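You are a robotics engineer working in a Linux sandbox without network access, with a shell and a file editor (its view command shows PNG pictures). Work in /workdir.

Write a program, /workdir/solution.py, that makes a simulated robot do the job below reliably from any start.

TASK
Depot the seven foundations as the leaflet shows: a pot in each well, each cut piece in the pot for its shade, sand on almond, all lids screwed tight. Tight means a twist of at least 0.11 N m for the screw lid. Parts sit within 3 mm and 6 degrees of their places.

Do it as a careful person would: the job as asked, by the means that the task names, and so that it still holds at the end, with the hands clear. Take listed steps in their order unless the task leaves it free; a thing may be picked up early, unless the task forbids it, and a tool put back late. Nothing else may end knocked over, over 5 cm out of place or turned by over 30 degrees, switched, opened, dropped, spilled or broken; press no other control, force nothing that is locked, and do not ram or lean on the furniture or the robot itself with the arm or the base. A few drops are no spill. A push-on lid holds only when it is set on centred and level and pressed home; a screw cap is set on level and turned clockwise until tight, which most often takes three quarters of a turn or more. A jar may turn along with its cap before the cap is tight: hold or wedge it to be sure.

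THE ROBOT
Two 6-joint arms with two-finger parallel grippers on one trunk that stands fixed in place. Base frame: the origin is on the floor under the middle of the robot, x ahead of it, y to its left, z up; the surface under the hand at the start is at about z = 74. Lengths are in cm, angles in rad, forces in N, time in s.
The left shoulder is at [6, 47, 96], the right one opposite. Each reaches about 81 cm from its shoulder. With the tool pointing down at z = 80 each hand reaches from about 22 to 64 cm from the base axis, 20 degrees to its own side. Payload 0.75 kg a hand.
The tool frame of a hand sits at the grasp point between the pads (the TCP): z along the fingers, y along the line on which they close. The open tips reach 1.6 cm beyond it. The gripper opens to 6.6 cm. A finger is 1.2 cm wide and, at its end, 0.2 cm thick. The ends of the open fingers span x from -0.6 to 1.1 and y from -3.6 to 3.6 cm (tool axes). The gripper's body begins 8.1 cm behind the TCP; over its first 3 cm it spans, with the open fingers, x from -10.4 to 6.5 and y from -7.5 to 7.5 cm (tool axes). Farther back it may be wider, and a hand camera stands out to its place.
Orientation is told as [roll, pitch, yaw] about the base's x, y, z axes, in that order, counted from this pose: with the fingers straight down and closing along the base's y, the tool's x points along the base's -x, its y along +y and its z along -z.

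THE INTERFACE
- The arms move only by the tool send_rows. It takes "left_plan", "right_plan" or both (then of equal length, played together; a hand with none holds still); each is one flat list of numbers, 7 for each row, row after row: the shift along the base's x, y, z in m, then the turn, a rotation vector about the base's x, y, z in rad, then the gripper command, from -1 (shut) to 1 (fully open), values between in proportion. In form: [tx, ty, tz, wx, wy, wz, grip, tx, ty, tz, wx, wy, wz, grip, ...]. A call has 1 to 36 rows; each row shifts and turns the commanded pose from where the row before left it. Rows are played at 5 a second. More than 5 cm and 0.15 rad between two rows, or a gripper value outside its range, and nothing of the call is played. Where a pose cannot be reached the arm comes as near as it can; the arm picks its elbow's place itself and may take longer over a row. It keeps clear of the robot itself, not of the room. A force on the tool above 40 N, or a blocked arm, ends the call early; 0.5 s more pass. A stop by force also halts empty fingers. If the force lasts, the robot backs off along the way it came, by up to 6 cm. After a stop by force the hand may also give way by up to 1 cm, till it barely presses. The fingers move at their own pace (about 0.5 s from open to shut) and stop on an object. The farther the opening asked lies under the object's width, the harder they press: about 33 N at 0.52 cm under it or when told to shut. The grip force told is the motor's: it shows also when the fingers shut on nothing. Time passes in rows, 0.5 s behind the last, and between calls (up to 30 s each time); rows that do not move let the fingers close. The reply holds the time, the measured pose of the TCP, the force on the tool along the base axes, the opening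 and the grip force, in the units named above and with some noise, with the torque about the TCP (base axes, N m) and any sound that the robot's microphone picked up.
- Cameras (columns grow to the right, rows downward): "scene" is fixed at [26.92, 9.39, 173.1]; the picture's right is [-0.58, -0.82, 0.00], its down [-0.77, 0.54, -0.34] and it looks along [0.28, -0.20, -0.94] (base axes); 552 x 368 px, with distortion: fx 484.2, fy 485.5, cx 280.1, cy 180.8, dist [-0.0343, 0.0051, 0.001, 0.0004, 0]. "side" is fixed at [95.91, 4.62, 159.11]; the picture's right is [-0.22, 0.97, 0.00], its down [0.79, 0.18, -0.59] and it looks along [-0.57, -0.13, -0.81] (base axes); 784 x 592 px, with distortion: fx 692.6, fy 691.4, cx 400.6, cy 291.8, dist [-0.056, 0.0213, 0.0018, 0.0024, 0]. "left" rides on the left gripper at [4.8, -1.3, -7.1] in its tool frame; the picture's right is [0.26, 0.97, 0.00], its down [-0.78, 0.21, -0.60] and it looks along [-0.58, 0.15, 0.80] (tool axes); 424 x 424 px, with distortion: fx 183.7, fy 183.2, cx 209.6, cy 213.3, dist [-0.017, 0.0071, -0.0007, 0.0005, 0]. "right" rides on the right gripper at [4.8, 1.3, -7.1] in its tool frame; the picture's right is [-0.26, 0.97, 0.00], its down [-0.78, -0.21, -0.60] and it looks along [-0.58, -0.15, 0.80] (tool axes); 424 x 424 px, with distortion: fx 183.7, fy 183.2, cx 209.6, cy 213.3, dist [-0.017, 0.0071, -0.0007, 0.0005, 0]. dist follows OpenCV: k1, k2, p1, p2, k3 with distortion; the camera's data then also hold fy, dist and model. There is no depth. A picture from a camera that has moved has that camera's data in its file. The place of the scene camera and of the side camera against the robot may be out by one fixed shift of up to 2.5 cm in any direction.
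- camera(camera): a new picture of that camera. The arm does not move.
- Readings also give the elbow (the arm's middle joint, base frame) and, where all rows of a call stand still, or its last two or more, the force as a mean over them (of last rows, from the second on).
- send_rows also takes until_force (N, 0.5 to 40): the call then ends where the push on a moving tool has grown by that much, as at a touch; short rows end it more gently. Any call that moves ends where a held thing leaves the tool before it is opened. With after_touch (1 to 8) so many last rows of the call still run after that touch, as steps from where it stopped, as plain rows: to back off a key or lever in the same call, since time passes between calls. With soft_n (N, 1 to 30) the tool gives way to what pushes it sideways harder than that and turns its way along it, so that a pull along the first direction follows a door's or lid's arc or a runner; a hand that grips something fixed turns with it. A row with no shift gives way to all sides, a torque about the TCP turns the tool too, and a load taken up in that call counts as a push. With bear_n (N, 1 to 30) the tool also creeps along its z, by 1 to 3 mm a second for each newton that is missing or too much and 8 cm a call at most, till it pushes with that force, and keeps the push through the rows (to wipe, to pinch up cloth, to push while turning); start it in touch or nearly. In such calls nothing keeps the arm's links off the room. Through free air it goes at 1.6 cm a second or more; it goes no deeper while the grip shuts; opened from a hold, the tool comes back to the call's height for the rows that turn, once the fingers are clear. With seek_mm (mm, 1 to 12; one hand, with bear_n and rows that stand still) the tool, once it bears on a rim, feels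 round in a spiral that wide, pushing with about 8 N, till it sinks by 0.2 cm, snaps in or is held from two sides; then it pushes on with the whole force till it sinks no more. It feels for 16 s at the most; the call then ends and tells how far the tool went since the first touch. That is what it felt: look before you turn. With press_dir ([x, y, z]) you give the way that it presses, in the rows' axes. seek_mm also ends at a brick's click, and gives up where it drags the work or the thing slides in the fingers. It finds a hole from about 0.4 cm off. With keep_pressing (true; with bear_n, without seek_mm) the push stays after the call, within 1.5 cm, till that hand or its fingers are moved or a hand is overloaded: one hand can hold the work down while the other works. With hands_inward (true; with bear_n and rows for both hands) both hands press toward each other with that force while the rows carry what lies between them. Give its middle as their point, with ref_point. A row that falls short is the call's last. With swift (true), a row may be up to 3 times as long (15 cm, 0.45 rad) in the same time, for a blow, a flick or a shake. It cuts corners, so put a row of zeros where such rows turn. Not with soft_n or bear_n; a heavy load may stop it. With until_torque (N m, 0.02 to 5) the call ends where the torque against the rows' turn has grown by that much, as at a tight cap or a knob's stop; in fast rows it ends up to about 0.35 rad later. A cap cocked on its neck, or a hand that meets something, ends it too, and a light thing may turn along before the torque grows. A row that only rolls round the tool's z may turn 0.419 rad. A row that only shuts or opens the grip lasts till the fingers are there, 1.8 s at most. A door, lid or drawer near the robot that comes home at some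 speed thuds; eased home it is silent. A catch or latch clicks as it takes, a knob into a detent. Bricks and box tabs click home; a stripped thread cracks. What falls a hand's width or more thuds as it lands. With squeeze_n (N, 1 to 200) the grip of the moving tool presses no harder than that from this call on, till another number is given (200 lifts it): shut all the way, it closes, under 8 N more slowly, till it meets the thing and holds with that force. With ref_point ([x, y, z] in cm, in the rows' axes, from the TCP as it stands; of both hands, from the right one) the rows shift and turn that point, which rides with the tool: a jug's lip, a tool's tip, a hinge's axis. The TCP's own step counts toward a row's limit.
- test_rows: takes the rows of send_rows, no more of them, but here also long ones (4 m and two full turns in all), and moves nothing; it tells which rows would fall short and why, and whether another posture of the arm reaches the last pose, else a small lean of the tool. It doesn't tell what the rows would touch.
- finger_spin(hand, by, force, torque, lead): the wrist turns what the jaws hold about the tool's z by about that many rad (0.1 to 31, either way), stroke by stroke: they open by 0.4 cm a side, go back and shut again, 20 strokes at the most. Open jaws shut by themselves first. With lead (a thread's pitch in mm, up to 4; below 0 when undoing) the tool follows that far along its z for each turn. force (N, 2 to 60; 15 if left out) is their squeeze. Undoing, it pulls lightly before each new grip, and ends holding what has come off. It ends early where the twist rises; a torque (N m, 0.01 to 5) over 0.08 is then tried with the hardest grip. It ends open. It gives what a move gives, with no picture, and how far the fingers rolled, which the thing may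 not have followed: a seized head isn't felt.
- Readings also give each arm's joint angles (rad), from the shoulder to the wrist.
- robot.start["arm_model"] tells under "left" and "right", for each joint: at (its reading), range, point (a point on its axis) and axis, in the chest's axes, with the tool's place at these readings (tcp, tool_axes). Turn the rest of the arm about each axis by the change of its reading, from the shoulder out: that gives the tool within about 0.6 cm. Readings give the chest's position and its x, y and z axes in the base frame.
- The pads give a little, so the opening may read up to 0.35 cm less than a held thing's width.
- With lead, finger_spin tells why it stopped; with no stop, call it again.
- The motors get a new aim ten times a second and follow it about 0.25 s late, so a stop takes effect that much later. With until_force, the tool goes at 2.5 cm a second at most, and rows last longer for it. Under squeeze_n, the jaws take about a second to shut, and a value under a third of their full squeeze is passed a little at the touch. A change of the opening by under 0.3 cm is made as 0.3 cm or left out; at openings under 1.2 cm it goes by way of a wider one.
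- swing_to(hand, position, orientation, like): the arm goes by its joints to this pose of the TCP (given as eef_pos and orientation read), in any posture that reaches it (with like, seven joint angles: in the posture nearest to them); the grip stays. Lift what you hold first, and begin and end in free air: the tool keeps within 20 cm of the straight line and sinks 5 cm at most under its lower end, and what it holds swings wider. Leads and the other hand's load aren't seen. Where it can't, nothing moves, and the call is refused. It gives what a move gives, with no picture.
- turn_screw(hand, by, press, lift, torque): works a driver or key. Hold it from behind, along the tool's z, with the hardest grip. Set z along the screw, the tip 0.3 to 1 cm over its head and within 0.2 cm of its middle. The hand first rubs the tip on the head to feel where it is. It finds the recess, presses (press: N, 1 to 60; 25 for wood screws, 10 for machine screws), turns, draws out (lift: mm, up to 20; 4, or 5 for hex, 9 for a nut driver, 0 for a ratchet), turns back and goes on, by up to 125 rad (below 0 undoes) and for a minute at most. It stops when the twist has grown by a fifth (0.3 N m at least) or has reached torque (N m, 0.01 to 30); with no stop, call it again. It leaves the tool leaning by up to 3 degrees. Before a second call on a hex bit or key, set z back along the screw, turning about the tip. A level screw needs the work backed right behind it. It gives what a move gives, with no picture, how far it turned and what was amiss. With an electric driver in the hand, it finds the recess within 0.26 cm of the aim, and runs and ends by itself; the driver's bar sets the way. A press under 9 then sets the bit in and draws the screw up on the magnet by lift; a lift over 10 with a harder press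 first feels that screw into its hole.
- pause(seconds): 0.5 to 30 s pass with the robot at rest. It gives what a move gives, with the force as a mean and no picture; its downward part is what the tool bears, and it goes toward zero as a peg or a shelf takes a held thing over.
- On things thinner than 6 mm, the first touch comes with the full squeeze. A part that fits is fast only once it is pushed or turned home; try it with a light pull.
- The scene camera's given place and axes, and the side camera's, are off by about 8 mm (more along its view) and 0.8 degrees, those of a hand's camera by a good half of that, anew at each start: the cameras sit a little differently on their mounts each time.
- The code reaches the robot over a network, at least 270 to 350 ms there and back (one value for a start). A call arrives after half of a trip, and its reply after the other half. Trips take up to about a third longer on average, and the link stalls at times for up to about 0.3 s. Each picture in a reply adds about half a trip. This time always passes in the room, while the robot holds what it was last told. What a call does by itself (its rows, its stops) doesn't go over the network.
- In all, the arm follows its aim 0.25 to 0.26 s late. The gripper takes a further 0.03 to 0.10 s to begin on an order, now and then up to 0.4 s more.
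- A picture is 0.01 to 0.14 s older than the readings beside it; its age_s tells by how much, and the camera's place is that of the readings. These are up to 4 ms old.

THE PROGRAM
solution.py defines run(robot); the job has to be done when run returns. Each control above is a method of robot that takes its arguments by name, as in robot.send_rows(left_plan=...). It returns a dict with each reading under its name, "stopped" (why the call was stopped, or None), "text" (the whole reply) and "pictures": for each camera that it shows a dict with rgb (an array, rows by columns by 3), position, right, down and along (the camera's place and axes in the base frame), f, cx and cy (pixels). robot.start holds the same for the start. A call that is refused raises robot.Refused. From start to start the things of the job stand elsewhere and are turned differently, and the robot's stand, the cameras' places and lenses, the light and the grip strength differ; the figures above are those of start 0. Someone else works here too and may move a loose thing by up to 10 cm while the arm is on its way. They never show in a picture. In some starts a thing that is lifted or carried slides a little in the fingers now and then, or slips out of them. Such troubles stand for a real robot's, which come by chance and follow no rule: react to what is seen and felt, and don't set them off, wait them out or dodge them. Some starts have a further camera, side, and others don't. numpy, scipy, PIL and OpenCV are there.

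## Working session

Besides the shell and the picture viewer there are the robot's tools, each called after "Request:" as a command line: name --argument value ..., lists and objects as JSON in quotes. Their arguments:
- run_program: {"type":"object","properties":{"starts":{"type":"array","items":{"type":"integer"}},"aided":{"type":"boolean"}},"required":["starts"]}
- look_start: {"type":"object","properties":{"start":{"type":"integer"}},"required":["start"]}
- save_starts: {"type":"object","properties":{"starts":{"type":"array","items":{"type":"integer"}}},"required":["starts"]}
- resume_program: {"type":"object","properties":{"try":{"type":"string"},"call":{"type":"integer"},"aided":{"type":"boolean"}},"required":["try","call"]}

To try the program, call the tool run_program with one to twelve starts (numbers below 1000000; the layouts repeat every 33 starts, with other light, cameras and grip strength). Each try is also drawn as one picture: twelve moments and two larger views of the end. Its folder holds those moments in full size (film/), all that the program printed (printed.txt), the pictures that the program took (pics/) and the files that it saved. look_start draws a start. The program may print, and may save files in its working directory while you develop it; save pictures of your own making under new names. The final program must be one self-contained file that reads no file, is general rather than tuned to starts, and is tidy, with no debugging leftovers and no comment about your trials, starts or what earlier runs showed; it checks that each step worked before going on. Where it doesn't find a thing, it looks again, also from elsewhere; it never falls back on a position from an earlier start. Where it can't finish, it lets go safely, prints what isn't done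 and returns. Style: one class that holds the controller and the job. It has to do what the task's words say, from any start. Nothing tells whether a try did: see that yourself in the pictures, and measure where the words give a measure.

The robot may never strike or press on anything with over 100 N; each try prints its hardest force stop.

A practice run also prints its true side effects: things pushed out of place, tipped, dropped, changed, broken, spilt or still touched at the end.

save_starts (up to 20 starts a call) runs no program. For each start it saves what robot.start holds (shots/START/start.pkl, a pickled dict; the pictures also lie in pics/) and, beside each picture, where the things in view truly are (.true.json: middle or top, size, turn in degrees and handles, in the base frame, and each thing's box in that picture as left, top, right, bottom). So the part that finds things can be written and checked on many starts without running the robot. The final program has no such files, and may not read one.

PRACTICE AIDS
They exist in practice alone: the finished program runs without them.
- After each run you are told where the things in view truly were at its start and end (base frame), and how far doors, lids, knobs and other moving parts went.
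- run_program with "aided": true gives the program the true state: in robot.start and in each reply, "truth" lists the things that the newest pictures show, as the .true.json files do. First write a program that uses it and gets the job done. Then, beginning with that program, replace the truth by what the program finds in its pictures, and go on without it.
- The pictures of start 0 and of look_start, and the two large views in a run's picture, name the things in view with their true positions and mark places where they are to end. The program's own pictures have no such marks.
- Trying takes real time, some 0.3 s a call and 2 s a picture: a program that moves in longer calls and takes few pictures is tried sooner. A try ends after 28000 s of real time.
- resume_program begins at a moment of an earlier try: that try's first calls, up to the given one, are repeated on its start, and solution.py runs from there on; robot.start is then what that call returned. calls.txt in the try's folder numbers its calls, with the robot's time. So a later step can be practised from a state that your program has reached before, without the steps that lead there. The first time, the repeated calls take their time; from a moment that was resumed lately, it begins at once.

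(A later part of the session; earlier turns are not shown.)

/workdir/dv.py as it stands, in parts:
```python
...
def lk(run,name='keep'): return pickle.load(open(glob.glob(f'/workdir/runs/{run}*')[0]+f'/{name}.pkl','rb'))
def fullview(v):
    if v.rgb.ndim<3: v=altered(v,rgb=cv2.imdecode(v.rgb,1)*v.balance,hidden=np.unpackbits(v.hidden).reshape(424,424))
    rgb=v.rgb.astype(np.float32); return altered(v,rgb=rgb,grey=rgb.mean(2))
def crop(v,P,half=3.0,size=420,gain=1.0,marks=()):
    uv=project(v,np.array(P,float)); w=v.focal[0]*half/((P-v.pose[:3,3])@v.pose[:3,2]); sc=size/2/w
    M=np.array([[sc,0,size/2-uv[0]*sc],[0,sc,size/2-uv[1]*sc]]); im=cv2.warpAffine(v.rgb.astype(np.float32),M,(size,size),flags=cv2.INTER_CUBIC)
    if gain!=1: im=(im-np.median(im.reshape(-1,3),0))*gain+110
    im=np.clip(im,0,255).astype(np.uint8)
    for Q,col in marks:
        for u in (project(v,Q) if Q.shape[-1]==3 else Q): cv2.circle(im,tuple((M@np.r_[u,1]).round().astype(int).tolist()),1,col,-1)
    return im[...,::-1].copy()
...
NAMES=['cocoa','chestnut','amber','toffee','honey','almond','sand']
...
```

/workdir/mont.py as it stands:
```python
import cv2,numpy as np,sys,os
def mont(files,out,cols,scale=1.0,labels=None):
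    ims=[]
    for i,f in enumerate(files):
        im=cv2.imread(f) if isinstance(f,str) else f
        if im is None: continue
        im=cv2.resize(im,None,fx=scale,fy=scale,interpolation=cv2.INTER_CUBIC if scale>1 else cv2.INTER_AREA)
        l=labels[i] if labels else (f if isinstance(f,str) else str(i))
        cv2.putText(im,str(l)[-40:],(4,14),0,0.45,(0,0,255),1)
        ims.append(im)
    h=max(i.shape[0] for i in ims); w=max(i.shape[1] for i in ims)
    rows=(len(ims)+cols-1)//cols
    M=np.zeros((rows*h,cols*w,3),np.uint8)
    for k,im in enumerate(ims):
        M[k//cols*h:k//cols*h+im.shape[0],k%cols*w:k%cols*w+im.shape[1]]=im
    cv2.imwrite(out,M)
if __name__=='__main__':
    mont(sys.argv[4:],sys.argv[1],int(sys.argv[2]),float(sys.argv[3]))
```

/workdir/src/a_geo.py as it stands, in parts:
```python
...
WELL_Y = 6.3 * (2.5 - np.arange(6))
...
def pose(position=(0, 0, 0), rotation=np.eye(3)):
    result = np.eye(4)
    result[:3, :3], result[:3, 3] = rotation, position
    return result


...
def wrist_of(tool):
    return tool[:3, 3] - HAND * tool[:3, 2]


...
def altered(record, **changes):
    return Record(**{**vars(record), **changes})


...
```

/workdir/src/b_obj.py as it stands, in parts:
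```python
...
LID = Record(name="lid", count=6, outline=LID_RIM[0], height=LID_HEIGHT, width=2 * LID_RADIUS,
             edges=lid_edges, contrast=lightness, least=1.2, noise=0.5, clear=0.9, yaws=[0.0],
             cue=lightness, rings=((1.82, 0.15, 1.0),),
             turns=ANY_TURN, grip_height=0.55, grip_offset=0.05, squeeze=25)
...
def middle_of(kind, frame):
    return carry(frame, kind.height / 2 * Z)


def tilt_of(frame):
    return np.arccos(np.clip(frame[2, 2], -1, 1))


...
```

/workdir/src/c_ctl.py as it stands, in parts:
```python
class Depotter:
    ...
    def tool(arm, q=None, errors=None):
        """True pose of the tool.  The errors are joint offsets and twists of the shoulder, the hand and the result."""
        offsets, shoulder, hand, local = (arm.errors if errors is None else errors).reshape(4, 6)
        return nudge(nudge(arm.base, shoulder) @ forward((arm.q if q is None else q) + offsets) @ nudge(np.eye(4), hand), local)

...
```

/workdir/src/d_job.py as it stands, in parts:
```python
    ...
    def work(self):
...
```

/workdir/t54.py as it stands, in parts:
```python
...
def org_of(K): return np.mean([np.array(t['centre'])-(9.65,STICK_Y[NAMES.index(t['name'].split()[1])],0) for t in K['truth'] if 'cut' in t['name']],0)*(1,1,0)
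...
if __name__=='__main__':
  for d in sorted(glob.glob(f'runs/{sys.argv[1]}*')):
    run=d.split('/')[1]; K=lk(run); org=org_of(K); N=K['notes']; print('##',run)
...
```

```bash
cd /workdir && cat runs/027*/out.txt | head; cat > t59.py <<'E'
from dv import *
R=lk('027')['R']; np.set_printoptions(precision=1)
for tag,name,t,q,aim,lag,T in R:
    if isinstance(tag,tuple): q0,T0,t0=q,T,t; print('--',tag[1],'band',lag[12:18]*1000); continue
    print(f'{tag:5s} {t-t0:5.1f}',(q-q0)*1000,(T[:3,3]-T0[:3,3])*10,'aim-q',(aim-q)*1000)
E
python t59.py
```

```text
      SHORT [-0.    0.02 -0.06  0.    0.03 -0.  ] [ 1. -1. -1. -1.  1.  1.] call 120
      SHORT [ 0.   -0.02  0.03 -0.   -0.03  0.  ] [ 1.  1. -1. -1.  1.  1.] call 130
      SHORT [-0.    0.01 -0.05  0.    0.03  0.  ] [ 1. -1.  1. -1. -1.  1.] call 150
      SHORT [ 0.    0.01 -0.02 -0.    0.02 -0.  ] [ 1. -1.  1. -1. -1.  1.] call 161
-- [0, 0, 0, 0, 0, 0] band [ 2.6 15.9  7.6  2.4  3.2  2.8]
lead    1.3 [-0.1 -0.8 -6.   0.   6.8 -0.1] [0.2 0.1 2.2] aim-q [ -1.1 -20.2  -9.8   4.9  -5.6  -1.9]
wait    4.1 [-0.2 -1.4 -6.6  0.   6.  -0.2] [0.5 0.3 2.7] aim-q [ -1.1 -19.6  -9.2   4.9  -4.8  -1.8]
wait    6.9 [ -0.2   0.  -10.2   0.    8.2  -0.2] [0.8 0.5 3. ] aim-q [ -1.  -21.1  -5.5   4.9  -7.   -1.7]
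wait   11.7 [ -0.4   0.2 -11.6   0.    8.4  -0.5] [1.1 0.6 3.3] aim-q [ -0.8 -21.3  -4.1   4.9  -7.2  -1.5]
wait   20.5 [ -0.5  -0.7 -10.2   0.    5.9  -0.6] [1.3 0.7 3.4] aim-q [ -0.7 -20.3  -5.5   4.9  -4.7  -1.4]
wait   37.4 [ -0.9   0.3 -12.4   0.    7.1  -0.9] [1.6 0.7 3.5] aim-q [ -0.3 -21.3  -3.3   4.9  -5.9  -1.1]
grip   38.4 [ -0.9  -0.2 -11.4   0.1   4.6  -0.9] [1.8 0.9 3.5] aim-q [ -0.4 -20.8  -4.4   4.8  -3.4  -1.1]
grip   39.6 [ -0.9   0.  -11.1   0.1   3.1  -1. ] [2.  1.  3.3] aim-q [ -0.3 -21.   -4.6   4.8  -1.9  -1. ]
-- [0, 0.6, 0, 0, 0, 0] band [ 2.6 16.   7.2  2.4  2.6  2.9]
lead    1.2 [-0.6  2.8 -1.7  2.   4.  -0.9] [-0.5 -0.3 -1. ] aim-q [ -0.5 -19.9 -13.6   2.8  -0.9  -1.2]
wait    4.1 [-0.7  3.2 -2.2  2.   4.  -1. ] [-0.4 -0.3 -1.1] aim-q [ -0.4 -20.3 -13.1   2.8  -0.9  -1. ]
wait    7.0 [-0.1  3.5 -2.8 -0.   4.3 -0.1] [-0.3 -0.3 -1.1] aim-q [ -1.  -20.7 -12.5   4.8  -1.2  -2. ]
wait   11.8 [-0.2  2.1 -0.1 -0.   1.  -0.2] [-0.2 -0.3 -1.1] aim-q [ -0.9 -19.2 -15.2   4.8   2.1  -1.9]
wait   20.7 [-0.3  3.1 -1.8 -0.   1.6 -0.3] [-0.  -0.2 -1.2] aim-q [ -0.8 -20.3 -13.6   4.8   1.5  -1.8]
wait   37.5 [-0.9  4.4 -3.4 -0.   2.  -0.9] [ 0.4 -0.3 -1.4] aim-q [ -0.2 -21.6 -11.9   4.8   1.1  -1.2]
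grip   38.8 [-0.5  3.7  1.3 -0.  -4.  -0.5] [ 0.3 -0.1 -2.4] aim-q [ -0.6 -20.8 -16.6   4.8   7.1  -1.6]
grip   39.8 [-1.7  4.   0.4  2.   2.6 -2. ] [-0.4 -1.  -2.3] aim-q [  0.6 -21.1 -15.7   2.8   0.5  -0.1]
-- [0, -0.6, 0, 0, 0, 0] band [ 2.7 16.   6.7  2.2  2.4  3. ]
lead    1.3 [-0.   0.6 -0.8 -0.   2.2 -0. ] [-0.2 -0.2 -0.1] aim-q [ -1.3 -40.1 -18.4   5.2   4.7  -2.2]
wait    4.1 [-0.5 -0.6  0.   2.  -0.5 -0.8] [0.  0.2 0.3] aim-q [ -0.9 -38.9 -19.2   3.1   7.3  -1.4]
wait    7.0 [ 0.  -3.1  3.1  1.  -2.9 -0.2] [-0.1  0.2  0.8] aim-q [ -1.4 -36.4 -22.3   4.1   9.8  -2.1]
wait   11.8 [-0.6 -4.2  3.1  2.1 -1.8  1. ] [-0.1  0.   1.4] aim-q [ -0.7 -35.3 -22.3   3.1   8.7  -3.2]
wait   20.7 [ 0.  -8.3  6.2  1.1 -4.9  1.8] [-0.1  0.2  2.7] aim-q [ -1.4 -31.2 -25.4   4.1  11.7  -4. ]
wait   37.5 [ -0.3 -11.7   5.4   1.1  -3.7   1.5] [0.2 0.2 4.8] aim-q [ -1.  -27.8 -24.6   4.1  10.5  -3.7]
grip   38.6 [ -0.1 -12.4   5.3   1.    2.1   1.7] [-0.7 -0.4  5.2] aim-q [ -1.2 -27.1 -24.5   4.1   4.7  -3.9]
grip   39.8 [ -0.5 -12.4   4.6   1.1   1.8   1.3] [-0.4 -0.4  5.4] aim-q [ -0.9 -27.1 -23.8   4.1   5.   -3.6]
-- [0, 0, 0.6, 0, 0, 0] band [ 2.7 16.   7.2  2.   2.6  3.1]
lead    1.2 [ 0.1  0.2  0.7 -0.   0.1  0.1] [-0.2 -0.1 -0.3] aim-q [ -0.3 -27.1 -15.5   4.1   5.2  -3.1]
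wait    4.0 [ 0.1 -0.6  1.7 -0.  -0.2  0.1] [-0.3 -0.2 -0.2] aim-q [ -0.3 -26.3 -16.5   4.1   5.5  -3.1]
wait    6.9 [-0.1 -0.9  2.1 -0.  -0.1 -0.1] [-0.3 -0.3 -0.1] aim-q [ -0.1 -25.9 -16.9   4.1   5.5  -2.9]
wait   11.8 [-0.2 -1.3  1.  -0.   0.3 -0.2] [-0.1 -0.2  0.4] aim-q [ -0.  -25.6 -15.8   4.1   5.   -2.8]
wait   20.6 [ 0.1 -0.5 -2.4 -0.   2.9  0.1] [0.  0.1 1. ] aim-q [ -0.3 -26.4 -12.4   4.1   2.4  -3.2]
wait   37.5 [-0.4 -2.8 -0.5  0.   1.4 -0.4] [ 0.2 -0.1  1.7] aim-q [  0.2 -24.1 -14.2   4.1   4.   -2.6]
grip   38.5 [-0.5 -3.1 -0.   0.   1.1 -0.5] [ 0.2 -0.2  1.7] aim-q [  0.3 -23.8 -14.8   4.1   4.2  -2.5]
grip   39.7 [-0.5 -3.   0.2  0.   0.8 -0.5] [ 0.2 -0.2  1.6] aim-q [  0.3 -23.9 -15.    4.1   4.5  -2.5]
-- [0.6, 0, 0, 0, 0, 0] band [ 2.8 15.9  7.1  1.9  2.6  3.2]
lead    1.3 [-0.  -1.   0.4  0.   0.5  2. ] [-0.1 -0.1  0.4] aim-q [  1.5 -26.2 -19.1   5.2   4.   -5.1]
wait    4.1 [ 0.  -0.7 -1.7  0.   2.4  0. ] [-0.  -0.   0.9] aim-q [  1.5 -26.4 -17.    5.2   2.1  -3.1]
wait    7.1 [ 0.3 -1.6 -1.1  0.   0.7  0.3] [0.1 0.3 1.2] aim-q [  1.2 -25.6 -17.6   5.2   3.8  -3.4]
wait   12.0 [ 0.7 -2.9 -0.1  0.  -1.   0.7] [0.1 0.6 1.6] aim-q [  0.8 -24.3 -18.6   5.1   5.6  -3.8]
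wait   20.8 [ 1.2 -1.7 -3.9  0.   1.6  1.2] [0.2 1.  2.1] aim-q [  0.3 -25.4 -14.8   5.1   2.9  -4.3]
wait   37.7 [ 1.3 -2.6 -3.3  0.   0.9  1.3] [0.2 1.1 2.4] aim-q [  0.2 -24.6 -15.4   5.1   3.7  -4.4]
grip   38.7 [ 1.3 -3.1 -2.3  0.  -1.6  1.3] [0.4 1.3 2.4] aim-q [  0.2 -24.  -16.4   5.1   6.1  -4.5]
grip   40.0 [ 1.4 -2.4 -3.3  0.  -1.3  1.4] [0.5 1.4 2.3] aim-q [  0.1 -24.8 -15.4   5.1   5.8  -4.5]
-- [0, 0, 0, 0.6, 0.6, 0.6] band [ 2.7 16.   7.3  1.9  2.4  3.1]
lead    1.2 [-0.   0.2 -4.4 -0.   6.2 -0. ] [-0.1 -0.1  1.2] aim-q [  1.  -31.3 -13.    6.6  -0.   -0.4]
wait    4.1 [ 0.1  0.8 -6.9 -0.   8.1  0.1] [-0.   0.1  1.6] aim-q [  0.8 -31.9 -10.5   6.6  -1.9  -0.5]
wait    6.9 [-0.5 -0.6 -4.6  0.   5.2 -0.5] [ 0.3 -0.1  1.7] aim-q [  1.5 -30.5 -12.8   6.6   1.    0.1]
wait   11.8 [-0.3  0.  -6.9  0.   6.8 -0.3] [0.4 0.1 2. ] aim-q [  1.3 -31.2 -10.5   6.6  -0.6  -0.1]
wait   20.6 [ 0.1 -1.5 -6.4  0.   5.9 -0.9] [0.4 0.4 2.7] aim-q [  0.9 -29.6 -11.    6.5   0.3   0.5]
wait   37.5 [ 0.2 -1.4 -7.5  0.   6.9 -0.8] [0.4 0.5 3. ] aim-q [  0.7 -29.7  -9.9   6.5  -0.8   0.4]
grip   38.7 [ 0.2 -0.6 -8.7  0.   6.3 -0.8] [0.7 0.7 2.9] aim-q [  0.8 -30.5  -8.7   6.5  -0.1   0.4]
grip   40.0 [ 0.2 -1.7 -6.3  0.1  3.  -1.8] [0.8 0.8 2.8] aim-q [  0.8 -29.4 -11.1   6.5   3.2   1.4]
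-- [0, 0.3, 0, 0, 0, 0] band [ 2.8 15.9  6.7  1.9  2.   3.1]
lead    1.3 [0. 0. 0. 0. 0. 0.] [0. 0. 0.] aim-q [  1.5 -29.3 -17.3   4.8   4.8  -2.1]
wait    4.1 [ 0.  -1.4  1.6  0.  -2.2  0. ] [0.1 0.1 0.3] aim-q [  1.4 -27.9 -19.    4.8   7.   -2.1]
wait    7.0 [ 0.  -1.   0.1  0.  -1.1  0. ] [0.2 0.2 0.5] aim-q [  1.4 -28.4 -17.4   4.8   5.9  -2.1]
wait   11.8 [ 0.3 -0.8 -1.9  0.   0.7  0.3] [0.2 0.4 1. ] aim-q [  1.1 -28.5 -15.5   4.8   4.1  -2.4]
wait   20.7 [ 0.5 -1.9 -0.8  0.  -1.2  0.5] [0.3 0.6 1.3] aim-q [  1.  -27.4 -16.5   4.8   6.1  -2.5]
wait   37.5 [ 0.6 -1.8 -1.7  0.  -0.5  0.6] [0.3 0.7 1.5] aim-q [  0.8 -27.5 -15.6   4.8   5.3  -2.7]
grip   38.5 [ 0.6 -1.  -2.5  0.  -0.5  0.6] [0.4 0.8 1.3] aim-q [  0.8 -28.3 -14.8   4.8   5.3  -2.7]
grip   39.7 [ 0.7 -1.1 -1.7  0.  -2.2  0.7] [0.5 0.9 1.1] aim-q [  0.8 -28.2 -15.7   4.8   7.   -2.7]
-- [0, 0.85, 0, 0, 0, 0] band [ 2.9 15.5  6.   1.9  2.   3.2]
lead    1.3 [ 0.   0.7 -1.2  0.   0.6 -1. ] [0.1 0.1 0. ] aim-q [  2.7 -24.   -5.3   4.6   0.8   0.7]
wait    4.1 [ 0.   0.9 -0.6  0.  -0.2 -1. ] [ 0.1  0.1 -0.3] aim-q [  2.7 -24.3  -5.8   4.6   1.6   0.7]
wait    7.0 [ 0.2  1.4 -0.8  0.  -0.5 -0.8] [ 0.1  0.2 -0.5] aim-q [  2.6 -24.7  -5.7   4.6   1.9   0.5]
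wait   11.8 [ 0.3  1.2  0.4 -0.  -1.6  0.3] [ 0.   0.2 -0.8] aim-q [  2.5 -24.6  -6.9   4.6   3.   -0.6]
wait   20.6 [-0.2  2.6 -0.1  2.  -1.5 -0.5] [-0.1  0.3 -1.4] aim-q [  2.9 -26.   -6.4   2.6   2.8   0.2]
wait   37.5 [-1.   4.1  0.2  2.  -1.3 -1.3] [ 0.  -0.2 -2.3] aim-q [  3.7 -27.5  -6.7   2.6   2.6   1. ]
grip   38.7 [-0.9  3.8  1.1  2.  -1.8 -1.2] [-0.1 -0.2 -2.4] aim-q [  3.6 -27.2  -7.5   2.6   3.2   0.9]
grip   40.0 [-0.7  4.1  0.5  2.  -1.6 -1.1] [-0.1 -0.1 -2.4] aim-q [  3.5 -27.5  -7.    2.6   2.9   0.8]
-- [0, 0, 0, 0, 0, 0] band [ 2.4 16.1  6.4  2.   2.2  2.9]
lead    1.3 [ 0.4 -0.9 19.9 -0.6 -9.9  0.1] [-1.1 -1.  -5.8] aim-q [ -7.5 -20.6 -31.4  11.7   9.6  -3.2]
wait    4.1 [ 0.4 -2.1 17.6 -0.9 -8.3 -0.1] [-0.9 -0.9 -4.3] aim-q [ -7.4 -19.3 -29.1  12.    8.   -3.1]
wait    7.0 [ -0.3  -3.9  19.    1.1 -10.2  -2. ] [-0.7 -0.7 -3.6] aim-q [ -6.8 -17.6 -30.5  10.   10.   -1.2]
wait   11.8 [-0.2  0.2  5.7 -0.4 -1.8  0.1] [-0.3 -0.6 -2. ] aim-q [ -6.9 -21.7 -17.2  11.5   1.6  -3.3]
wait   20.6 [-0.7 -8.7 18.5  0.1 -9.8 -0.4] [-0.1 -0.7 -0.4] aim-q [ -6.4 -12.7 -30.   11.    9.6  -2.8]
wait   37.4 [-0.7 -9.8 13.8 -0.3 -6.9 -0.5] [ 0.2 -0.5  1.8] aim-q [ -6.4 -11.6 -25.3  11.4   6.7  -2.7]
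grip   38.5 [ -0.6 -11.4  16.8   1.8  -7.7  -0.7] [-0.3 -0.4  1.8] aim-q [ -6.4 -10.  -28.3   9.3   7.4  -2.5]
grip   39.6 [ -1.1 -14.1  -1.2   3.8   4.7  -2. ] [0.2 0.3 9.1] aim-q [ -5.9  -7.3 -10.3   7.3  -5.   -1.2]
-- [0, 0.6, 0, 0, 0, 0] band [ 2.4 16.4  6.8  1.9  2.5  3. ]
lead    1.3 [ -0.7   9.7 -29.8  -0.5  15.2  -1.2] [1.3 0.6 3.4] aim-q [ -7.2 -15.9   8.   12.7 -11.4  -1.1]
wait    4.1 [ -0.7   9.5 -29.2  -0.5  14.7  -1.2] [1.3 0.6 3.3] aim-q [ -7.2 -15.7   7.3  12.7 -10.9  -1.1]
wait    7.0 [ -0.6  10.6 -31.   -0.6  15.4  -1.1] [1.3 0.7 3.2] aim-q [ -7.3 -16.8   9.1  12.7 -11.6  -1.2]
wait   11.8 [ -0.4  10.2 -29.3  -0.6  14.1  -0.8] [1.2 0.8 2.9] aim-q [ -7.5 -16.5   7.5  12.8 -10.3  -1.5]
wait   20.6 [  0.3  15.5 -37.3  -2.4  19.1  -0.1] [1.1 0.8 2.1] aim-q [ -8.2 -21.7  15.4  14.6 -15.3  -2.3]
wait   37.5 [  0.5   9.7 -21.7  -2.2  10.2  -0.6] [0.7 0.6 0.8] aim-q [ -8.4 -16.   -0.2  14.3  -6.4  -1.7]
grip   38.8 [  0.2  41.7 -92.3  -1.6  51.8  -2. ] [1.3 1.2 2.8] aim-q [ -8.1 -48.   70.4  13.7 -48.   -0.3]
grip   40.0 [  0.5  36.6 -30.4  -0.7  14.2  -1.2] [ -0.6  -0.4 -13.3] aim-q [ -8.4 -42.8   8.6  12.9 -10.4  -1.1]
-- [0, -0.6, 0, 0, 0, 0] band [ 2.4 16.4  6.8  1.9  2.4  3. ]
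lead    1.2 [-0.7 -1.  11.7  1.  -6.8 -1.5] [-0.1 -0.5 -3.1] aim-q [ -7.  -24.5 -32.8  11.2  10.9  -1. ]
wait    4.1 [ -0.4  -6.7  21.    0.4 -12.3  -0.1] [-0.2 -0.5 -2.4] aim-q [ -7.3 -18.8 -42.1  11.8  16.4  -2.4]
wait    7.0 [ -0.4  -7.7  21.    0.4 -11.3  -0.1] [-0.3 -0.6 -1.8] aim-q [ -7.3 -17.8 -42.1  11.8  15.3  -2.4]
wait   11.8 [-0.8 -6.5 14.7  0.3 -7.2 -0.7] [ 0.  -0.7 -0.6] aim-q [ -6.9 -19.  -35.9  11.8  11.3  -1.8]
wait   20.7 [ -0.8 -10.6  16.3   0.7  -8.8  -0.7] [ 0.1 -0.4  1.5] aim-q [ -7.  -14.9 -37.4  11.5  12.9  -1.8]
wait   37.5 [ -1.4 -16.1  17.6   1.8  -9.9  -0.7] [ 0.4 -0.3  4.6] aim-q [ -6.4  -9.4 -38.8  10.3  14.   -1.8]
grip   38.7 [ -1.4 -15.5  15.4   1.8  -8.3  -0.7] [ 0.4 -0.3  4.9] aim-q [ -6.4 -10.  -36.5  10.3  12.3  -1.8]
grip   39.8 [ -1.3 -16.8  17.7   1.5 -11.2  -0.6] [ 0.6 -0.1  5.1] aim-q [ -6.5  -8.7 -38.8  10.7  15.3  -1.9]
-- [0, 0, 0.6, 0, 0, 0] band [ 2.4 16.4  6.8  1.9  2.4  3. ]
lead    1.2 [-0.1 -4.6 -2.   2.   6.3 -0.5] [-0.6 -0.2  3.3] aim-q [ -7.6 -11.8 -13.4  10.1  -3.   -2. ]
wait    4.0 [ -0.8  -0.1 -12.4   4.2  12.   -1.5] [-0.4  0.   3.8] aim-q [ -6.9 -16.2  -3.    8.   -8.7  -1. ]
wait    6.9 [ -0.4   0.4 -15.3   3.8  12.3  -1.1] [-0.3  0.4  4.4] aim-q [ -7.3 -16.7  -0.2   8.4  -9.   -1.4]
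wait   11.7 [ -0.3   3.9 -23.8   3.4  17.4   1. ] [-0.2  0.5  4.9] aim-q [ -7.5 -20.2   8.4   8.8 -14.1  -3.5]
wait   20.5 [ -0.1  -3.4 -10.2   3.    9.    1.3] [-0.3  0.5  5.2] aim-q [ -7.7 -13.   -5.3   9.2  -5.8  -3.8]
wait   37.4 [ -0.4  -3.5 -10.6   4.1   9.4   0.8] [-0.3  0.5  5.4] aim-q [ -7.3 -12.8  -4.9   8.1  -6.2  -3.4]
grip   38.6 [-0.2 -4.   5.8  2.6  1.9 -0.4] [-1.  -0.5  0.5] aim-q [ -7.6 -12.3 -21.3   9.5   1.3  -2.1]
grip   39.6 [ -0.4  -3.7  24.4   1.5 -10.8  -0.1] [-1.2 -1.3 -5.5] aim-q [ -7.3 -12.6 -39.9  10.6  14.   -2.4]
-- [0.6, 0, 0, 0, 0, 0] band [ 2.3 16.5  7.1  1.8  2.6  3. ]
lead    1.2 [  0.7  -0.2 -28.2  -0.5  14.3   1.8] [1.1 1.7 9.1] aim-q [ -3.7 -11.5  11.3  12.3  -9.9  -4.3]
wait    4.0 [  0.4   4.8 -37.7  -0.2  20.8   1.4] [1.1 1.6 8.9] aim-q [ -3.5 -16.5  20.7  11.9 -16.4  -3.9]
wait    6.9 [  0.3   3.4 -34.5  -0.2  19.    1.3] [1.1 1.5 8.8] aim-q [ -3.4 -15.1  17.5  11.9 -14.6  -3.9]
wait   11.8 [  0.5   2.3 -32.3  -0.2  17.9   1.5] [1.  1.5 8.8] aim-q [ -3.5 -14.   15.3  11.9 -13.5  -4. ]
wait   20.6 [  0.2   2.5 -33.4  -0.1  18.8   1.2] [1.1 1.4 9. ] aim-q [ -3.2 -14.2  16.4  11.9 -14.4  -3.8]
wait   37.5 [  0.3  -0.7 -28.8  -0.5  15.5   1.4] [1.2 1.5 9.6] aim-q [ -3.3 -11.   11.8  12.2 -11.   -3.9]
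grip   38.7 [ -0.4  -3.4 -23.5   3.7  12.2   0.3] [0.9 1.7 9.6] aim-q [-2.6 -8.3  6.5  8.1 -7.8 -2.9]
grip   40.0 [ -0.5  -5.4 -18.9   5.6   9.3   0.1] [0.6 1.9 9.4] aim-q [-2.5 -6.3  1.9  6.1 -4.9 -2.7]
-- [0, 0, 0, 0.6, 0.6, 0.6] band [ 2.3 16.5  7.1  1.8  2.6  3. ]
lead    1.3 [ -0.3  -6.8  34.2  -1.4 -13.   -1.3] [-1.5 -2.4 -6.9] aim-q [ -4.1  -4.8 -50.6  14.2  18.8   0.5]
wait    4.1 [-0.3 -3.5 29.9 -1.1 -9.9 -1.3] [-1.6 -2.4 -7.6] aim-q [ -4.1  -8.  -46.3  13.9  15.8   0.5]
wait    7.0 [  0.   -5.4  30.2  -1.5 -10.4  -1. ] [-1.6 -2.2 -6.5] aim-q [ -4.4  -6.2 -46.6  14.2  16.2   0.2]
wait   11.8 [ -0.3  -7.7  29.6  -1.  -11.6  -1.5] [-1.2 -1.9 -4.8] aim-q [ -4.1  -3.9 -46.   13.7  17.4   0.7]
wait   20.7 [-0.2 -9.2 25.  -0.4 -8.6 -1.7] [-1.1 -1.6 -2.4] aim-q [ -4.1  -2.3 -41.4  13.2  14.4   0.9]
wait   37.5 [  0.4 -10.2  19.7  -1.3  -5.3  -0.1] [-1.1 -1.2 -0.1] aim-q [ -4.8  -1.4 -36.1  14.   11.1  -0.7]
grip   38.7 [ -0.1 -12.3  23.3   2.8  -6.4  -0.3] [-1.6 -1.1 -0. ] aim-q [ -4.2   0.7 -39.7  10.   12.2  -0.6]
grip   40.0 [  0.3 -14.5  43.6   2.2 -17.3  -1.3] [-2.5 -1.9 -5.1] aim-q [ -4.6   2.9 -60.   10.6  23.1   0.5]
-- [0, 0.3, 0, 0, 0, 0] band [ 2.3 16.4  6.6  1.8  2.5  3. ]
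lead    1.2 [ -0.1 -24.5  37.5   6.9 -28.2  -0.5] [-0.3  1.7  3.8] aim-q [ -0.4  19.1 -46.    3.1  33.6  -1.5]
wait    4.1 [  0.2 -30.   46.4   6.5 -33.5  -0.1] [-0.4  1.7  4.5] aim-q [ -0.6  24.7 -54.9   3.5  38.9  -1.8]
wait    6.9 [  0.5 -23.7  31.    6.5 -24.4  -0. ] [-0.3  2.1  5.4] aim-q [ -0.9  18.4 -39.5   3.5  29.7  -1.9]
wait   11.8 [ -0.  -24.8  29.6   8.4 -23.2  -0.8] [-0.3  2.2  6.5] aim-q [ -0.4  19.5 -38.2   1.6  28.6  -1.1]
wait   20.6 [  0.7 -32.6  37.5   7.7 -27.3  -0.1] [-0.5  2.4  8.9] aim-q [ -1.1  27.3 -46.1   2.3  32.6  -1.8]
wait   37.5 [  0.6 -35.3  33.9   8.1 -25.1  -0.4] [-0.3  2.7 11.7] aim-q [ -1.   29.9 -42.5   1.8  30.5  -1.5]
grip   38.7 [  1.  -36.    8.8  10.5  -7.7   1.1] [-0.4  3.7 20. ] aim-q [ -1.5  30.7 -17.4  -0.5  13.1  -3. ]
grip   39.9 [  1.6 -32.1   0.7   6.6  -2.9   0.9] [-0.   3.5 20.1] aim-q [-2.  26.8 -9.3  3.4  8.3 -2.8]
-- [0, 0.85, 0, 0, 0, 0] band [ 2.2 16.3  6.8  1.8  2.6  3. ]
lead    1.2 [  0.2   2.6 -18.5  -0.7  18.   -0.2] [-0.4 -0.5  3.9] aim-q [  7.8  -3.8   8.8   9.2 -12.6  -1.5]
wait    4.1 [  0.1   0.4 -15.2  -1.   15.   -0.2] [-0.2 -0.4  4.3] aim-q [ 7.9 -1.6  5.5  9.5 -9.6 -1.5]
wait    7.0 [ -0.4   2.8 -20.9  -0.9  18.2  -0.8] [ 0.1 -0.5  4.6] aim-q [  8.4  -4.   11.2   9.4 -12.9  -0.9]
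wait   11.8 [ -0.7   1.  -20.1  -0.1  17.1  -1.3] [ 0.3 -0.4  5.5] aim-q [  8.8  -2.2  10.4   8.6 -11.8  -0.4]
wait   20.7 [ -0.7   1.5 -22.4  -1.4  17.1  -1.2] [ 0.7 -0.3  6. ] aim-q [  8.7  -2.7  12.7   9.9 -11.8  -0.5]
wait   37.5 [ -1.2   2.9 -24.1  -1.3  17.4  -1.7] [ 1.  -0.4  5.7] aim-q [  9.2  -4.1  14.4   9.8 -12.1  -0. ]
grip   38.7 [-1.1  6.4 -0.7  0.9  5.3 -1. ] [-0.5 -1.4 -4. ] aim-q [ 9.2 -7.6 -9.   7.7  0.  -0.7]
grip   40.0 [ -0.7   3.8 -10.2  -0.1  11.5  -0.8] [-0.2 -0.9  0.6] aim-q [ 8.7 -5.   0.5  8.6 -6.1 -0.9]
```

```bash
cd /workdir
cat > t60.py <<'E'
from t54 import *
R=[]
for d in sorted(glob.glob(f'runs/{sys.argv[1]}*')):
    run=d.split('/')[1]; K=lk(run); org=org_of(K); N=K['notes']
    for j,(l,v,k,T,n) in enumerate(N):
        if l!='open' or not k.endswith('piece') or N[j+1][0]!='placed': continue
        h=N[j-1]; p=N[j+1]; i=np.abs(WELL_Y-T[1,3]).argmin(); c0=org[:2]+(0,WELL_Y[i]); nm=k.split()[0]
        def rel(tr):
            pot=[t for t in tr if 'pot' in t['name'] and norm(np.array(t['centre'][:2])-c0)<1]; pc=[t for t in tr if nm in t['name']]
            return (np.array(pc[0]['centre'])-np.array(pot[0]['centre'])*(1,1,0),pc[0]['tilt'],pc[0]['yaw']) if pot and pc else (np.full(3,np.nan),0,0)
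        e=(v.pose[:3,3]-T[:3,3])*(1,1,0); u=e/norm(e); w=np.cross(Z,u); uv=lambda t:np.array([t[:3]@u,t[:3]@w])*10
        b,bt,_=rel(h[1].truth); a,at,yaw=rel(p[1].truth); slip=v.tool[:3,3]-h[1].tool[:3,3]
        sh=np.array([6,47 if v.arm=='left' else -47,96])-org; span=norm(wrist_of(v.tool)-sh)
        R.append((*uv(b),b[2],bt,*uv(slip),slip[2]*10,*uv(a),norm(a[:2])*10,np.degrees(np.arccos(-v.tool[2,2])),span,NAMES.index(nm),int(run[-3:]),np.degrees(tilt_of(h[3])),h[1].width))
R=np.array(R); np.set_printoptions(precision=1,threshold=100000); print('held u v z tilt | slip u v z | land u v r | lean span idx run esttilt width'); print(R[np.argsort(R[:,9])]); print(np.nanmean(R,0),np.nanstd(R,0))
ok=~np.isnan(R).any(1); Q=R[ok]
for c,o in ((7,[0,4]),(8,[1,5])):
    A=np.c_[Q[:,o],np.ones(len(Q))]; x=np.linalg.lstsq(A,Q[:,c],rcond=None)[0]; print(x.round(2).tolist(),(Q[:,c]-A@x).std())
E
python t60.py 026
```

```text
held u v z tilt | slip u v z | land u v r | lean span idx run esttilt width
[[  0.    0.   77.9   0.    0.1  -0.4   0.1   0.    0.    0.   27.3  50.5   1.  101.    0.    1.7]
 [ -0.6   0.8  78.2   1.    1.1  -0.1  -1.1   0.    0.    0.   38.9  51.2   2.  101.    0.3   1.7]
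 [  0.    0.   77.7   0.    0.1  -0.4   0.1   0.    0.    0.    9.   46.4   5.  101.    0.1   1.7]
 [  0.    0.   77.9   0.   -0.1   0.2   0.1   0.    0.    0.   17.1  46.8   4.  102.    0.5   1.7]
 [ -0.8  -0.6  78.    0.   -0.    0.2  -0.3   0.    0.    0.   27.4  50.4   1.  103.    0.1   1.7]
 [ -1.    0.1  77.5   0.    0.1   0.2  -0.2   0.    0.    0.    0.3  47.4   6.  104.    0.1   1.7]
 [  0.    0.   78.    0.   -0.7   0.2   0.2   0.    0.    0.   24.8  50.6   0.  104.    0.5   1.7]
 [  0.    0.   78.    0.   -0.9  -0.5   0.2   0.    0.    0.   24.2  49.3   2.  104.    0.4   1.7]
 [  0.    0.   77.8   1.    0.2  -0.1   0.    0.    0.    0.    8.9  46.4   5.  107.    0.1   1.7]
 [  1.4  -0.2  78.    1.   -0.8  -0.    0.6   0.    0.    0.   27.9  50.4   1.  107.    0.2   1.7]
 [  0.    0.   78.2   1.    0.6   0.   -0.2   0.    0.    0.   23.7  48.4   3.  110.    0.3   1.7]
 [  1.4  -0.2  78.    0.   -0.8   0.8   0.6   0.    0.    0.   24.9  51.3   1.  112.    0.2   1.7]
 [  0.6   0.8  77.9   1.   -0.8   0.3   0.5   0.    0.    0.   24.8  48.2   3.  107.    0.2   1.7]
 [  0.    0.   78.1   1.    0.2   0.6   0.    0.    0.    0.   33.3  49.6   2.  107.    0.3   1.7]
 [  0.    0.   77.9   1.   -0.1   0.    0.2   0.    0.    0.   17.6  46.4   4.  112.    0.1   1.7]
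 [  0.    0.   77.7   1.    0.2   0.4  -0.1   0.    0.    0.    9.7  46.    5.  112.    1.    1.7]
 [  0.    0.   77.6   1.   -0.3  -0.1   0.4   0.    0.    0.    0.5  49.6   6.  112.    0.    1.7]
 [  0.    0.   78.1   1.   -0.4   0.1   0.3   0.    0.    0.   33.8  53.    2.  113.    0.8   1.7]
 [  0.    0.   78.1   1.    0.    0.1   0.1   0.    0.    0.   15.   47.5   4.  113.    0.2   1.7]
 [  1.4  -0.3  78.    1.    0.6   0.7  -0.4   0.5  -0.8   1.   22.1  47.8   0.  101.    0.1   1.7]
 [  0.6   0.8  77.9   1.   -0.1   0.1   0.2   0.6   0.8   1.   14.7  47.6   4.  108.    0.1   1.7]
 [  0.6   0.8  78.1   1.    0.2   0.1  -0.3   0.6   0.8   1.   24.5  48.    3.  108.    0.1   1.7]
 [ -0.6   0.8  77.8   3.   -0.5   0.    0.4  -0.6   0.8   1.   32.9  53.4   2.  105.    0.9   1.7]
 [  0.6  -0.8  77.6   0.    0.2  -0.1  -0.1   0.6  -0.8   1.   24.6  51.5   1.  102.    0.3   1.7]
 [ -0.3  -1.   78.    1.    1.    0.4  -0.3  -0.3  -1.    1.   14.9  47.6   4.  110.    0.2   1.7]
 [  0.    0.   77.9   1.    0.    0.5  -0.1   0.5   0.9   1.   23.8  48.4   3.  112.    0.5   1.7]
 [  0.8   0.5  78.    0.    0.7   0.2  -0.4   0.5  -0.8   1.   14.9  50.5   0.  113.    0.1   1.7]
 [  0.3   1.   77.9   1.    0.6   0.2  -0.4   0.3   1.    1.   15.   47.5   4.  107.    0.1   1.7]
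 [  0.8   0.6  78.    0.   -0.5   0.    0.    0.6  -0.8   1.   33.7  52.2   1.  104.    0.1   1.7]
 [  0.8   0.6  78.    0.    0.    0.5   0.1   0.6  -0.8   1.   26.4  49.8   0.  111.    0.5   1.7]
 [ -0.8   0.6  77.9   1.    0.4  -0.8  -0.    0.8  -0.6   1.   23.8  48.4   3.  105.    0.1   1.7]
 [  0.8   0.6  77.5   0.    0.1   0.5   0.1   0.8   0.6   1.   32.8  53.4   2.  110.    0.6   1.7]
 [  1.   -0.2  77.7   0.    0.1   0.3  -0.    1.   -0.2   1.    0.3  47.2   6.  111.    0.5   1.7]
 [  0.8   0.6  77.9   1.   -0.1  -0.7   0.    0.8   0.6   1.   18.6  49.2   0.  112.    0.7   1.7]
 [  0.8  -0.5  77.9   0.   -0.9  -0.2   1.4   0.8  -0.5   1.   15.   48.3   3.  111.    0.2   1.7]
 [  0.8   0.6  77.9   1.    0.4  -0.7   0.    0.8   0.6   1.   15.3  50.4   0.  110.    0.3   1.7]
 [  0.8  -1.2  77.6   0.    0.2   0.4  -0.1   1.   -0.2   1.    0.5  47.3   5.  111.    0.5   1.7]
 [  0.8  -0.6  78.1   0.    0.   -0.5   0.3   0.8  -0.6   1.   33.3  50.6   1.  111.    0.2   1.7]
 [  1.   -0.2  78.    1.    0.5   0.2  -0.2   1.   -0.2   1.    0.4  49.7   6.  107.    0.3   1.7]
 [  0.8  -0.6  77.9   1.   -1.3  -0.    1.    0.8  -0.6   1.   24.8  49.1   2.  114.    0.2   1.7]
 [  1.4  -0.2  77.9   1.    0.3  -0.2  -0.1   0.8   0.6   1.   33.4  52.1   1.  114.    0.1   1.7]
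 [  0.    0.   77.8   1.    0.1   0.3   0.    1.   -0.2   1.    9.4  46.8   4.  104.    0.6   1.7]
 [ -0.8   0.6  78.1   1.   -0.7   0.2   0.3  -0.8   0.6   1.   26.1  47.8   3.  103.    0.8   1.7]
 [  0.9   0.5  78.1   0.    0.7  -0.   -0.5  -0.9  -0.5   1.   18.1  49.3   0.  108.    0.2   1.7]
 [  0.8   0.6  78.2   1.    0.1  -0.3   0.    0.8   0.6   1.   18.2  49.3   0.  103.    0.3   1.7]
 [  1.   -0.3  77.6   1.    0.3   0.   -0.4   1.   -0.3   1.    9.2  46.4   5.  103.    0.1   1.7]
 [  0.8   0.6  77.9   0.    0.2  -0.3   0.1   0.8   0.6   1.   18.   49.4   0.  105.    0.3   1.7]
 [  0.    0.   78.    0.    1.3   0.5  -0.4   1.   -0.3   1.   14.7  47.5   4.  101.    0.2   1.7]
 [  0.9  -0.3  77.5   1.    0.3  -0.5  -0.3   0.9  -0.3   1.    0.4  47.3   5.  114.    0.4   1.7]
 [ -0.8   1.1  77.7   0.    0.1   0.1  -0.2  -1.1  -0.8   1.4   0.2  47.3   5.  104.    0.2   1.7]
 [  0.    0.   77.7   0.   -0.   -0.1   0.1   0.7  -1.2   1.4   2.7  48.7   6.  103.    0.2   1.7]
 [  0.    0.   78.    0.   -0.9  -0.3  -0.2  -1.2  -0.7   1.4   9.3  46.2   5.  110.    0.3   1.7]
 [  1.   -0.3  77.9   0.    0.2   0.5  -0.3   1.3   0.6   1.4   9.   46.3   5.  113.    0.2   1.7]
 [  1.2   0.7  77.9   0.    0.3  -0.3  -0.3   1.2   0.7   1.4   0.3  49.5   6.  113.    0.2   1.7]
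 [  0.8   0.6  78.    1.   -0.4   0.9   0.1   0.3   1.4   1.4  24.3  51.4   1.  113.    0.3   1.7]
 [  0.    0.   77.9   0.    0.7   0.1   0.    1.4   0.2   1.4  23.7  48.4   3.  113.    0.8   1.7]
 [ -0.8   0.5  77.9   1.    0.    0.1   0.1  -0.3   1.4   1.4  24.3  48.3   3.  101.    0.3   1.7]
 [  0.8   0.6  77.9   1.    0.4  -0.   -0.1  -0.2  -1.4   1.4  24.   51.6   1.  110.    0.3   1.7]
 [  1.4   0.3  78.    0.   -0.2   0.7   0.2   1.4   0.3   1.4  18.3  47.1   3.  104.    0.1   1.7]
 [  1.4   0.1  78.1   1.    0.1  -0.5   0.1   1.4   0.1   1.4  23.6  48.4   3.  102.    0.7   1.7]
 [  1.4  -0.3  78.    1.    0.2   0.    0.1  -1.4   0.3   1.4  27.   50.5   1.  108.    0.1   1.7]
 [ -1.4   0.2  78.    2.    0.1   0.1   0.1  -1.4   0.2   1.4  36.7  52.1   2.  103.    0.8   1.7]
 [  1.4   0.3  77.9   0.   -0.1   0.3   0.1   1.4   0.3   1.4  23.2  49.3   2.  111.    0.2   1.7]
 [  1.4  -0.3  77.9   0.   -1.5   0.1   0.4   1.4  -0.3   1.4  18.9  49.2   0.  107.    0.1   1.7]
 [  0.    0.   77.8   0.   -0.3   0.2   0.2  -1.3  -0.7   1.4   0.6  47.2   6.  114.    0.1   1.7]
 [  1.   -0.3  77.7   0.    0.3   0.6  -0.5   1.2   0.7   1.4   9.1  46.2   5.  108.    0.1   1.7]
 [  1.4   0.2  77.9   1.   -0.1  -0.1   0.1   1.4   0.2   1.4  15.4  48.2   3.  114.    0.2   1.7]
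 [  0.    0.   77.9   0.    0.3  -0.2  -0.3  -0.5  -1.9   2.    0.3  49.7   6.  105.    0.1   1.7]
 [  0.    0.   78.    1.   -0.2   0.6   0.1  -1.2   1.6   2.   24.4  51.3   1.  105.    0.1   1.7]
 [ -1.    0.1  77.8   0.    0.5  -0.2   0.1  -2.    0.3   2.    0.4  49.8   6.  101.    0.1   1.7]
 [  1.   -0.2  77.8   1.   -0.5  -0.2   0.2   2.   -0.4   2.    0.7  49.9   6.  110.    0.8   1.7]
 [  1.3   0.6  77.7   0.    0.4  -0.   -0.3   2.2   0.2   2.2   8.6  47.    4.  114.    0.2   1.7]
 [  0.9  -0.4  77.8   0.   -0.6  -0.1   0.2   2.2   0.1   2.2   9.1  46.2   5.  102.    0.5   1.7]
 [ -1.    0.3  77.9   0.    0.   -0.2  -0.2   0.3  -2.2   2.2   9.1  46.3   5.  105.    0.1   1.7]
 [  0.5  -0.8  77.9   1.    0.3  -0.2   0.    0.2  -2.2   2.2  18.1  49.4   0.  102.    0.3   1.7]
 [ -0.6   0.8  77.8   1.   -0.    0.1  -0.3  -2.    1.1   2.2  34.2  52.9   2.  102.    0.4   1.7]
 [  2.   -1.1  78.    1.    0.1   0.2   0.    2.   -1.1   2.2  24.4  50.5   0.  114.    0.3   1.7]
 [ -1.    0.2  78.1  16.   -0.6  -0.6   0.2  -1.7   1.4   2.2   1.   49.4   6.  108.    0.6   1.8]
 [ -0.6   1.3  77.7   1.   -0.1   0.    0.5   2.5   1.3   2.8  15.2  47.5   4.  105.    0.1   1.7]
 [  1.2   0.7  78.1   1.    0.   -0.2   0.2  -2.9   0.8   3.    9.4  46.6   4.  111.    0.4   1.7]
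 [  0.9  -0.4  77.9   0.   -0.2  -0.   -0.3   2.4  -2.1   3.2   3.   48.4   6.  102.    0.2   1.7]
 [ -2.8  -0.6  78.    2.    0.1  -0.8   0.2  -2.5  -2.    3.2  32.4  50.    2.  112.    1.1   1.7]
 [  0.    0.   77.7   0.   -0.1   0.1   0.3  -3.2   0.1   3.2  17.5  46.7   4.  103.    0.3   1.7]]
[  0.3   0.1  77.9   0.8   0.    0.    0.    0.3  -0.1   1.1  17.4  48.9   3.  107.5   0.3   1.7] [ 0.8  0.5  0.2  1.8  0.5  0.4  0.3  1.1  0.8  0.8 10.7  1.9  2.   4.3  0.2  0. ]
[0.73, 0.16, 0.0] 0.9456604675657018
[0.71, 0.46, -0.15] 0.710946612218344
```

```bash
cd /workdir && cat > t61.py <<'E'
from t54 import *
ims=[]
for run in sys.argv[1:]:
    K=lk(run); N=K['notes']
    S=[n for n in N if n[0]=='sight' and n[2]=='lid' and n[3][2,3]<74.4][:1]+[n for n in N if n[0]=='hover'][3:4]+[n for n in N if n[0]=='rest'][9:10]
    for l,v,k,T,n in S:
        v=fullview(v); v=altered(v,rgb=255*(np.maximum(v.rgb,0)/255)**0.6)
        ims.append(crop(v,middle_of(LID,T),2.4,520))
mont(ims,'v/a.png',3)
E
python t61.py 026_start101 026_start107 026_start112
```

```text
(no output)
```

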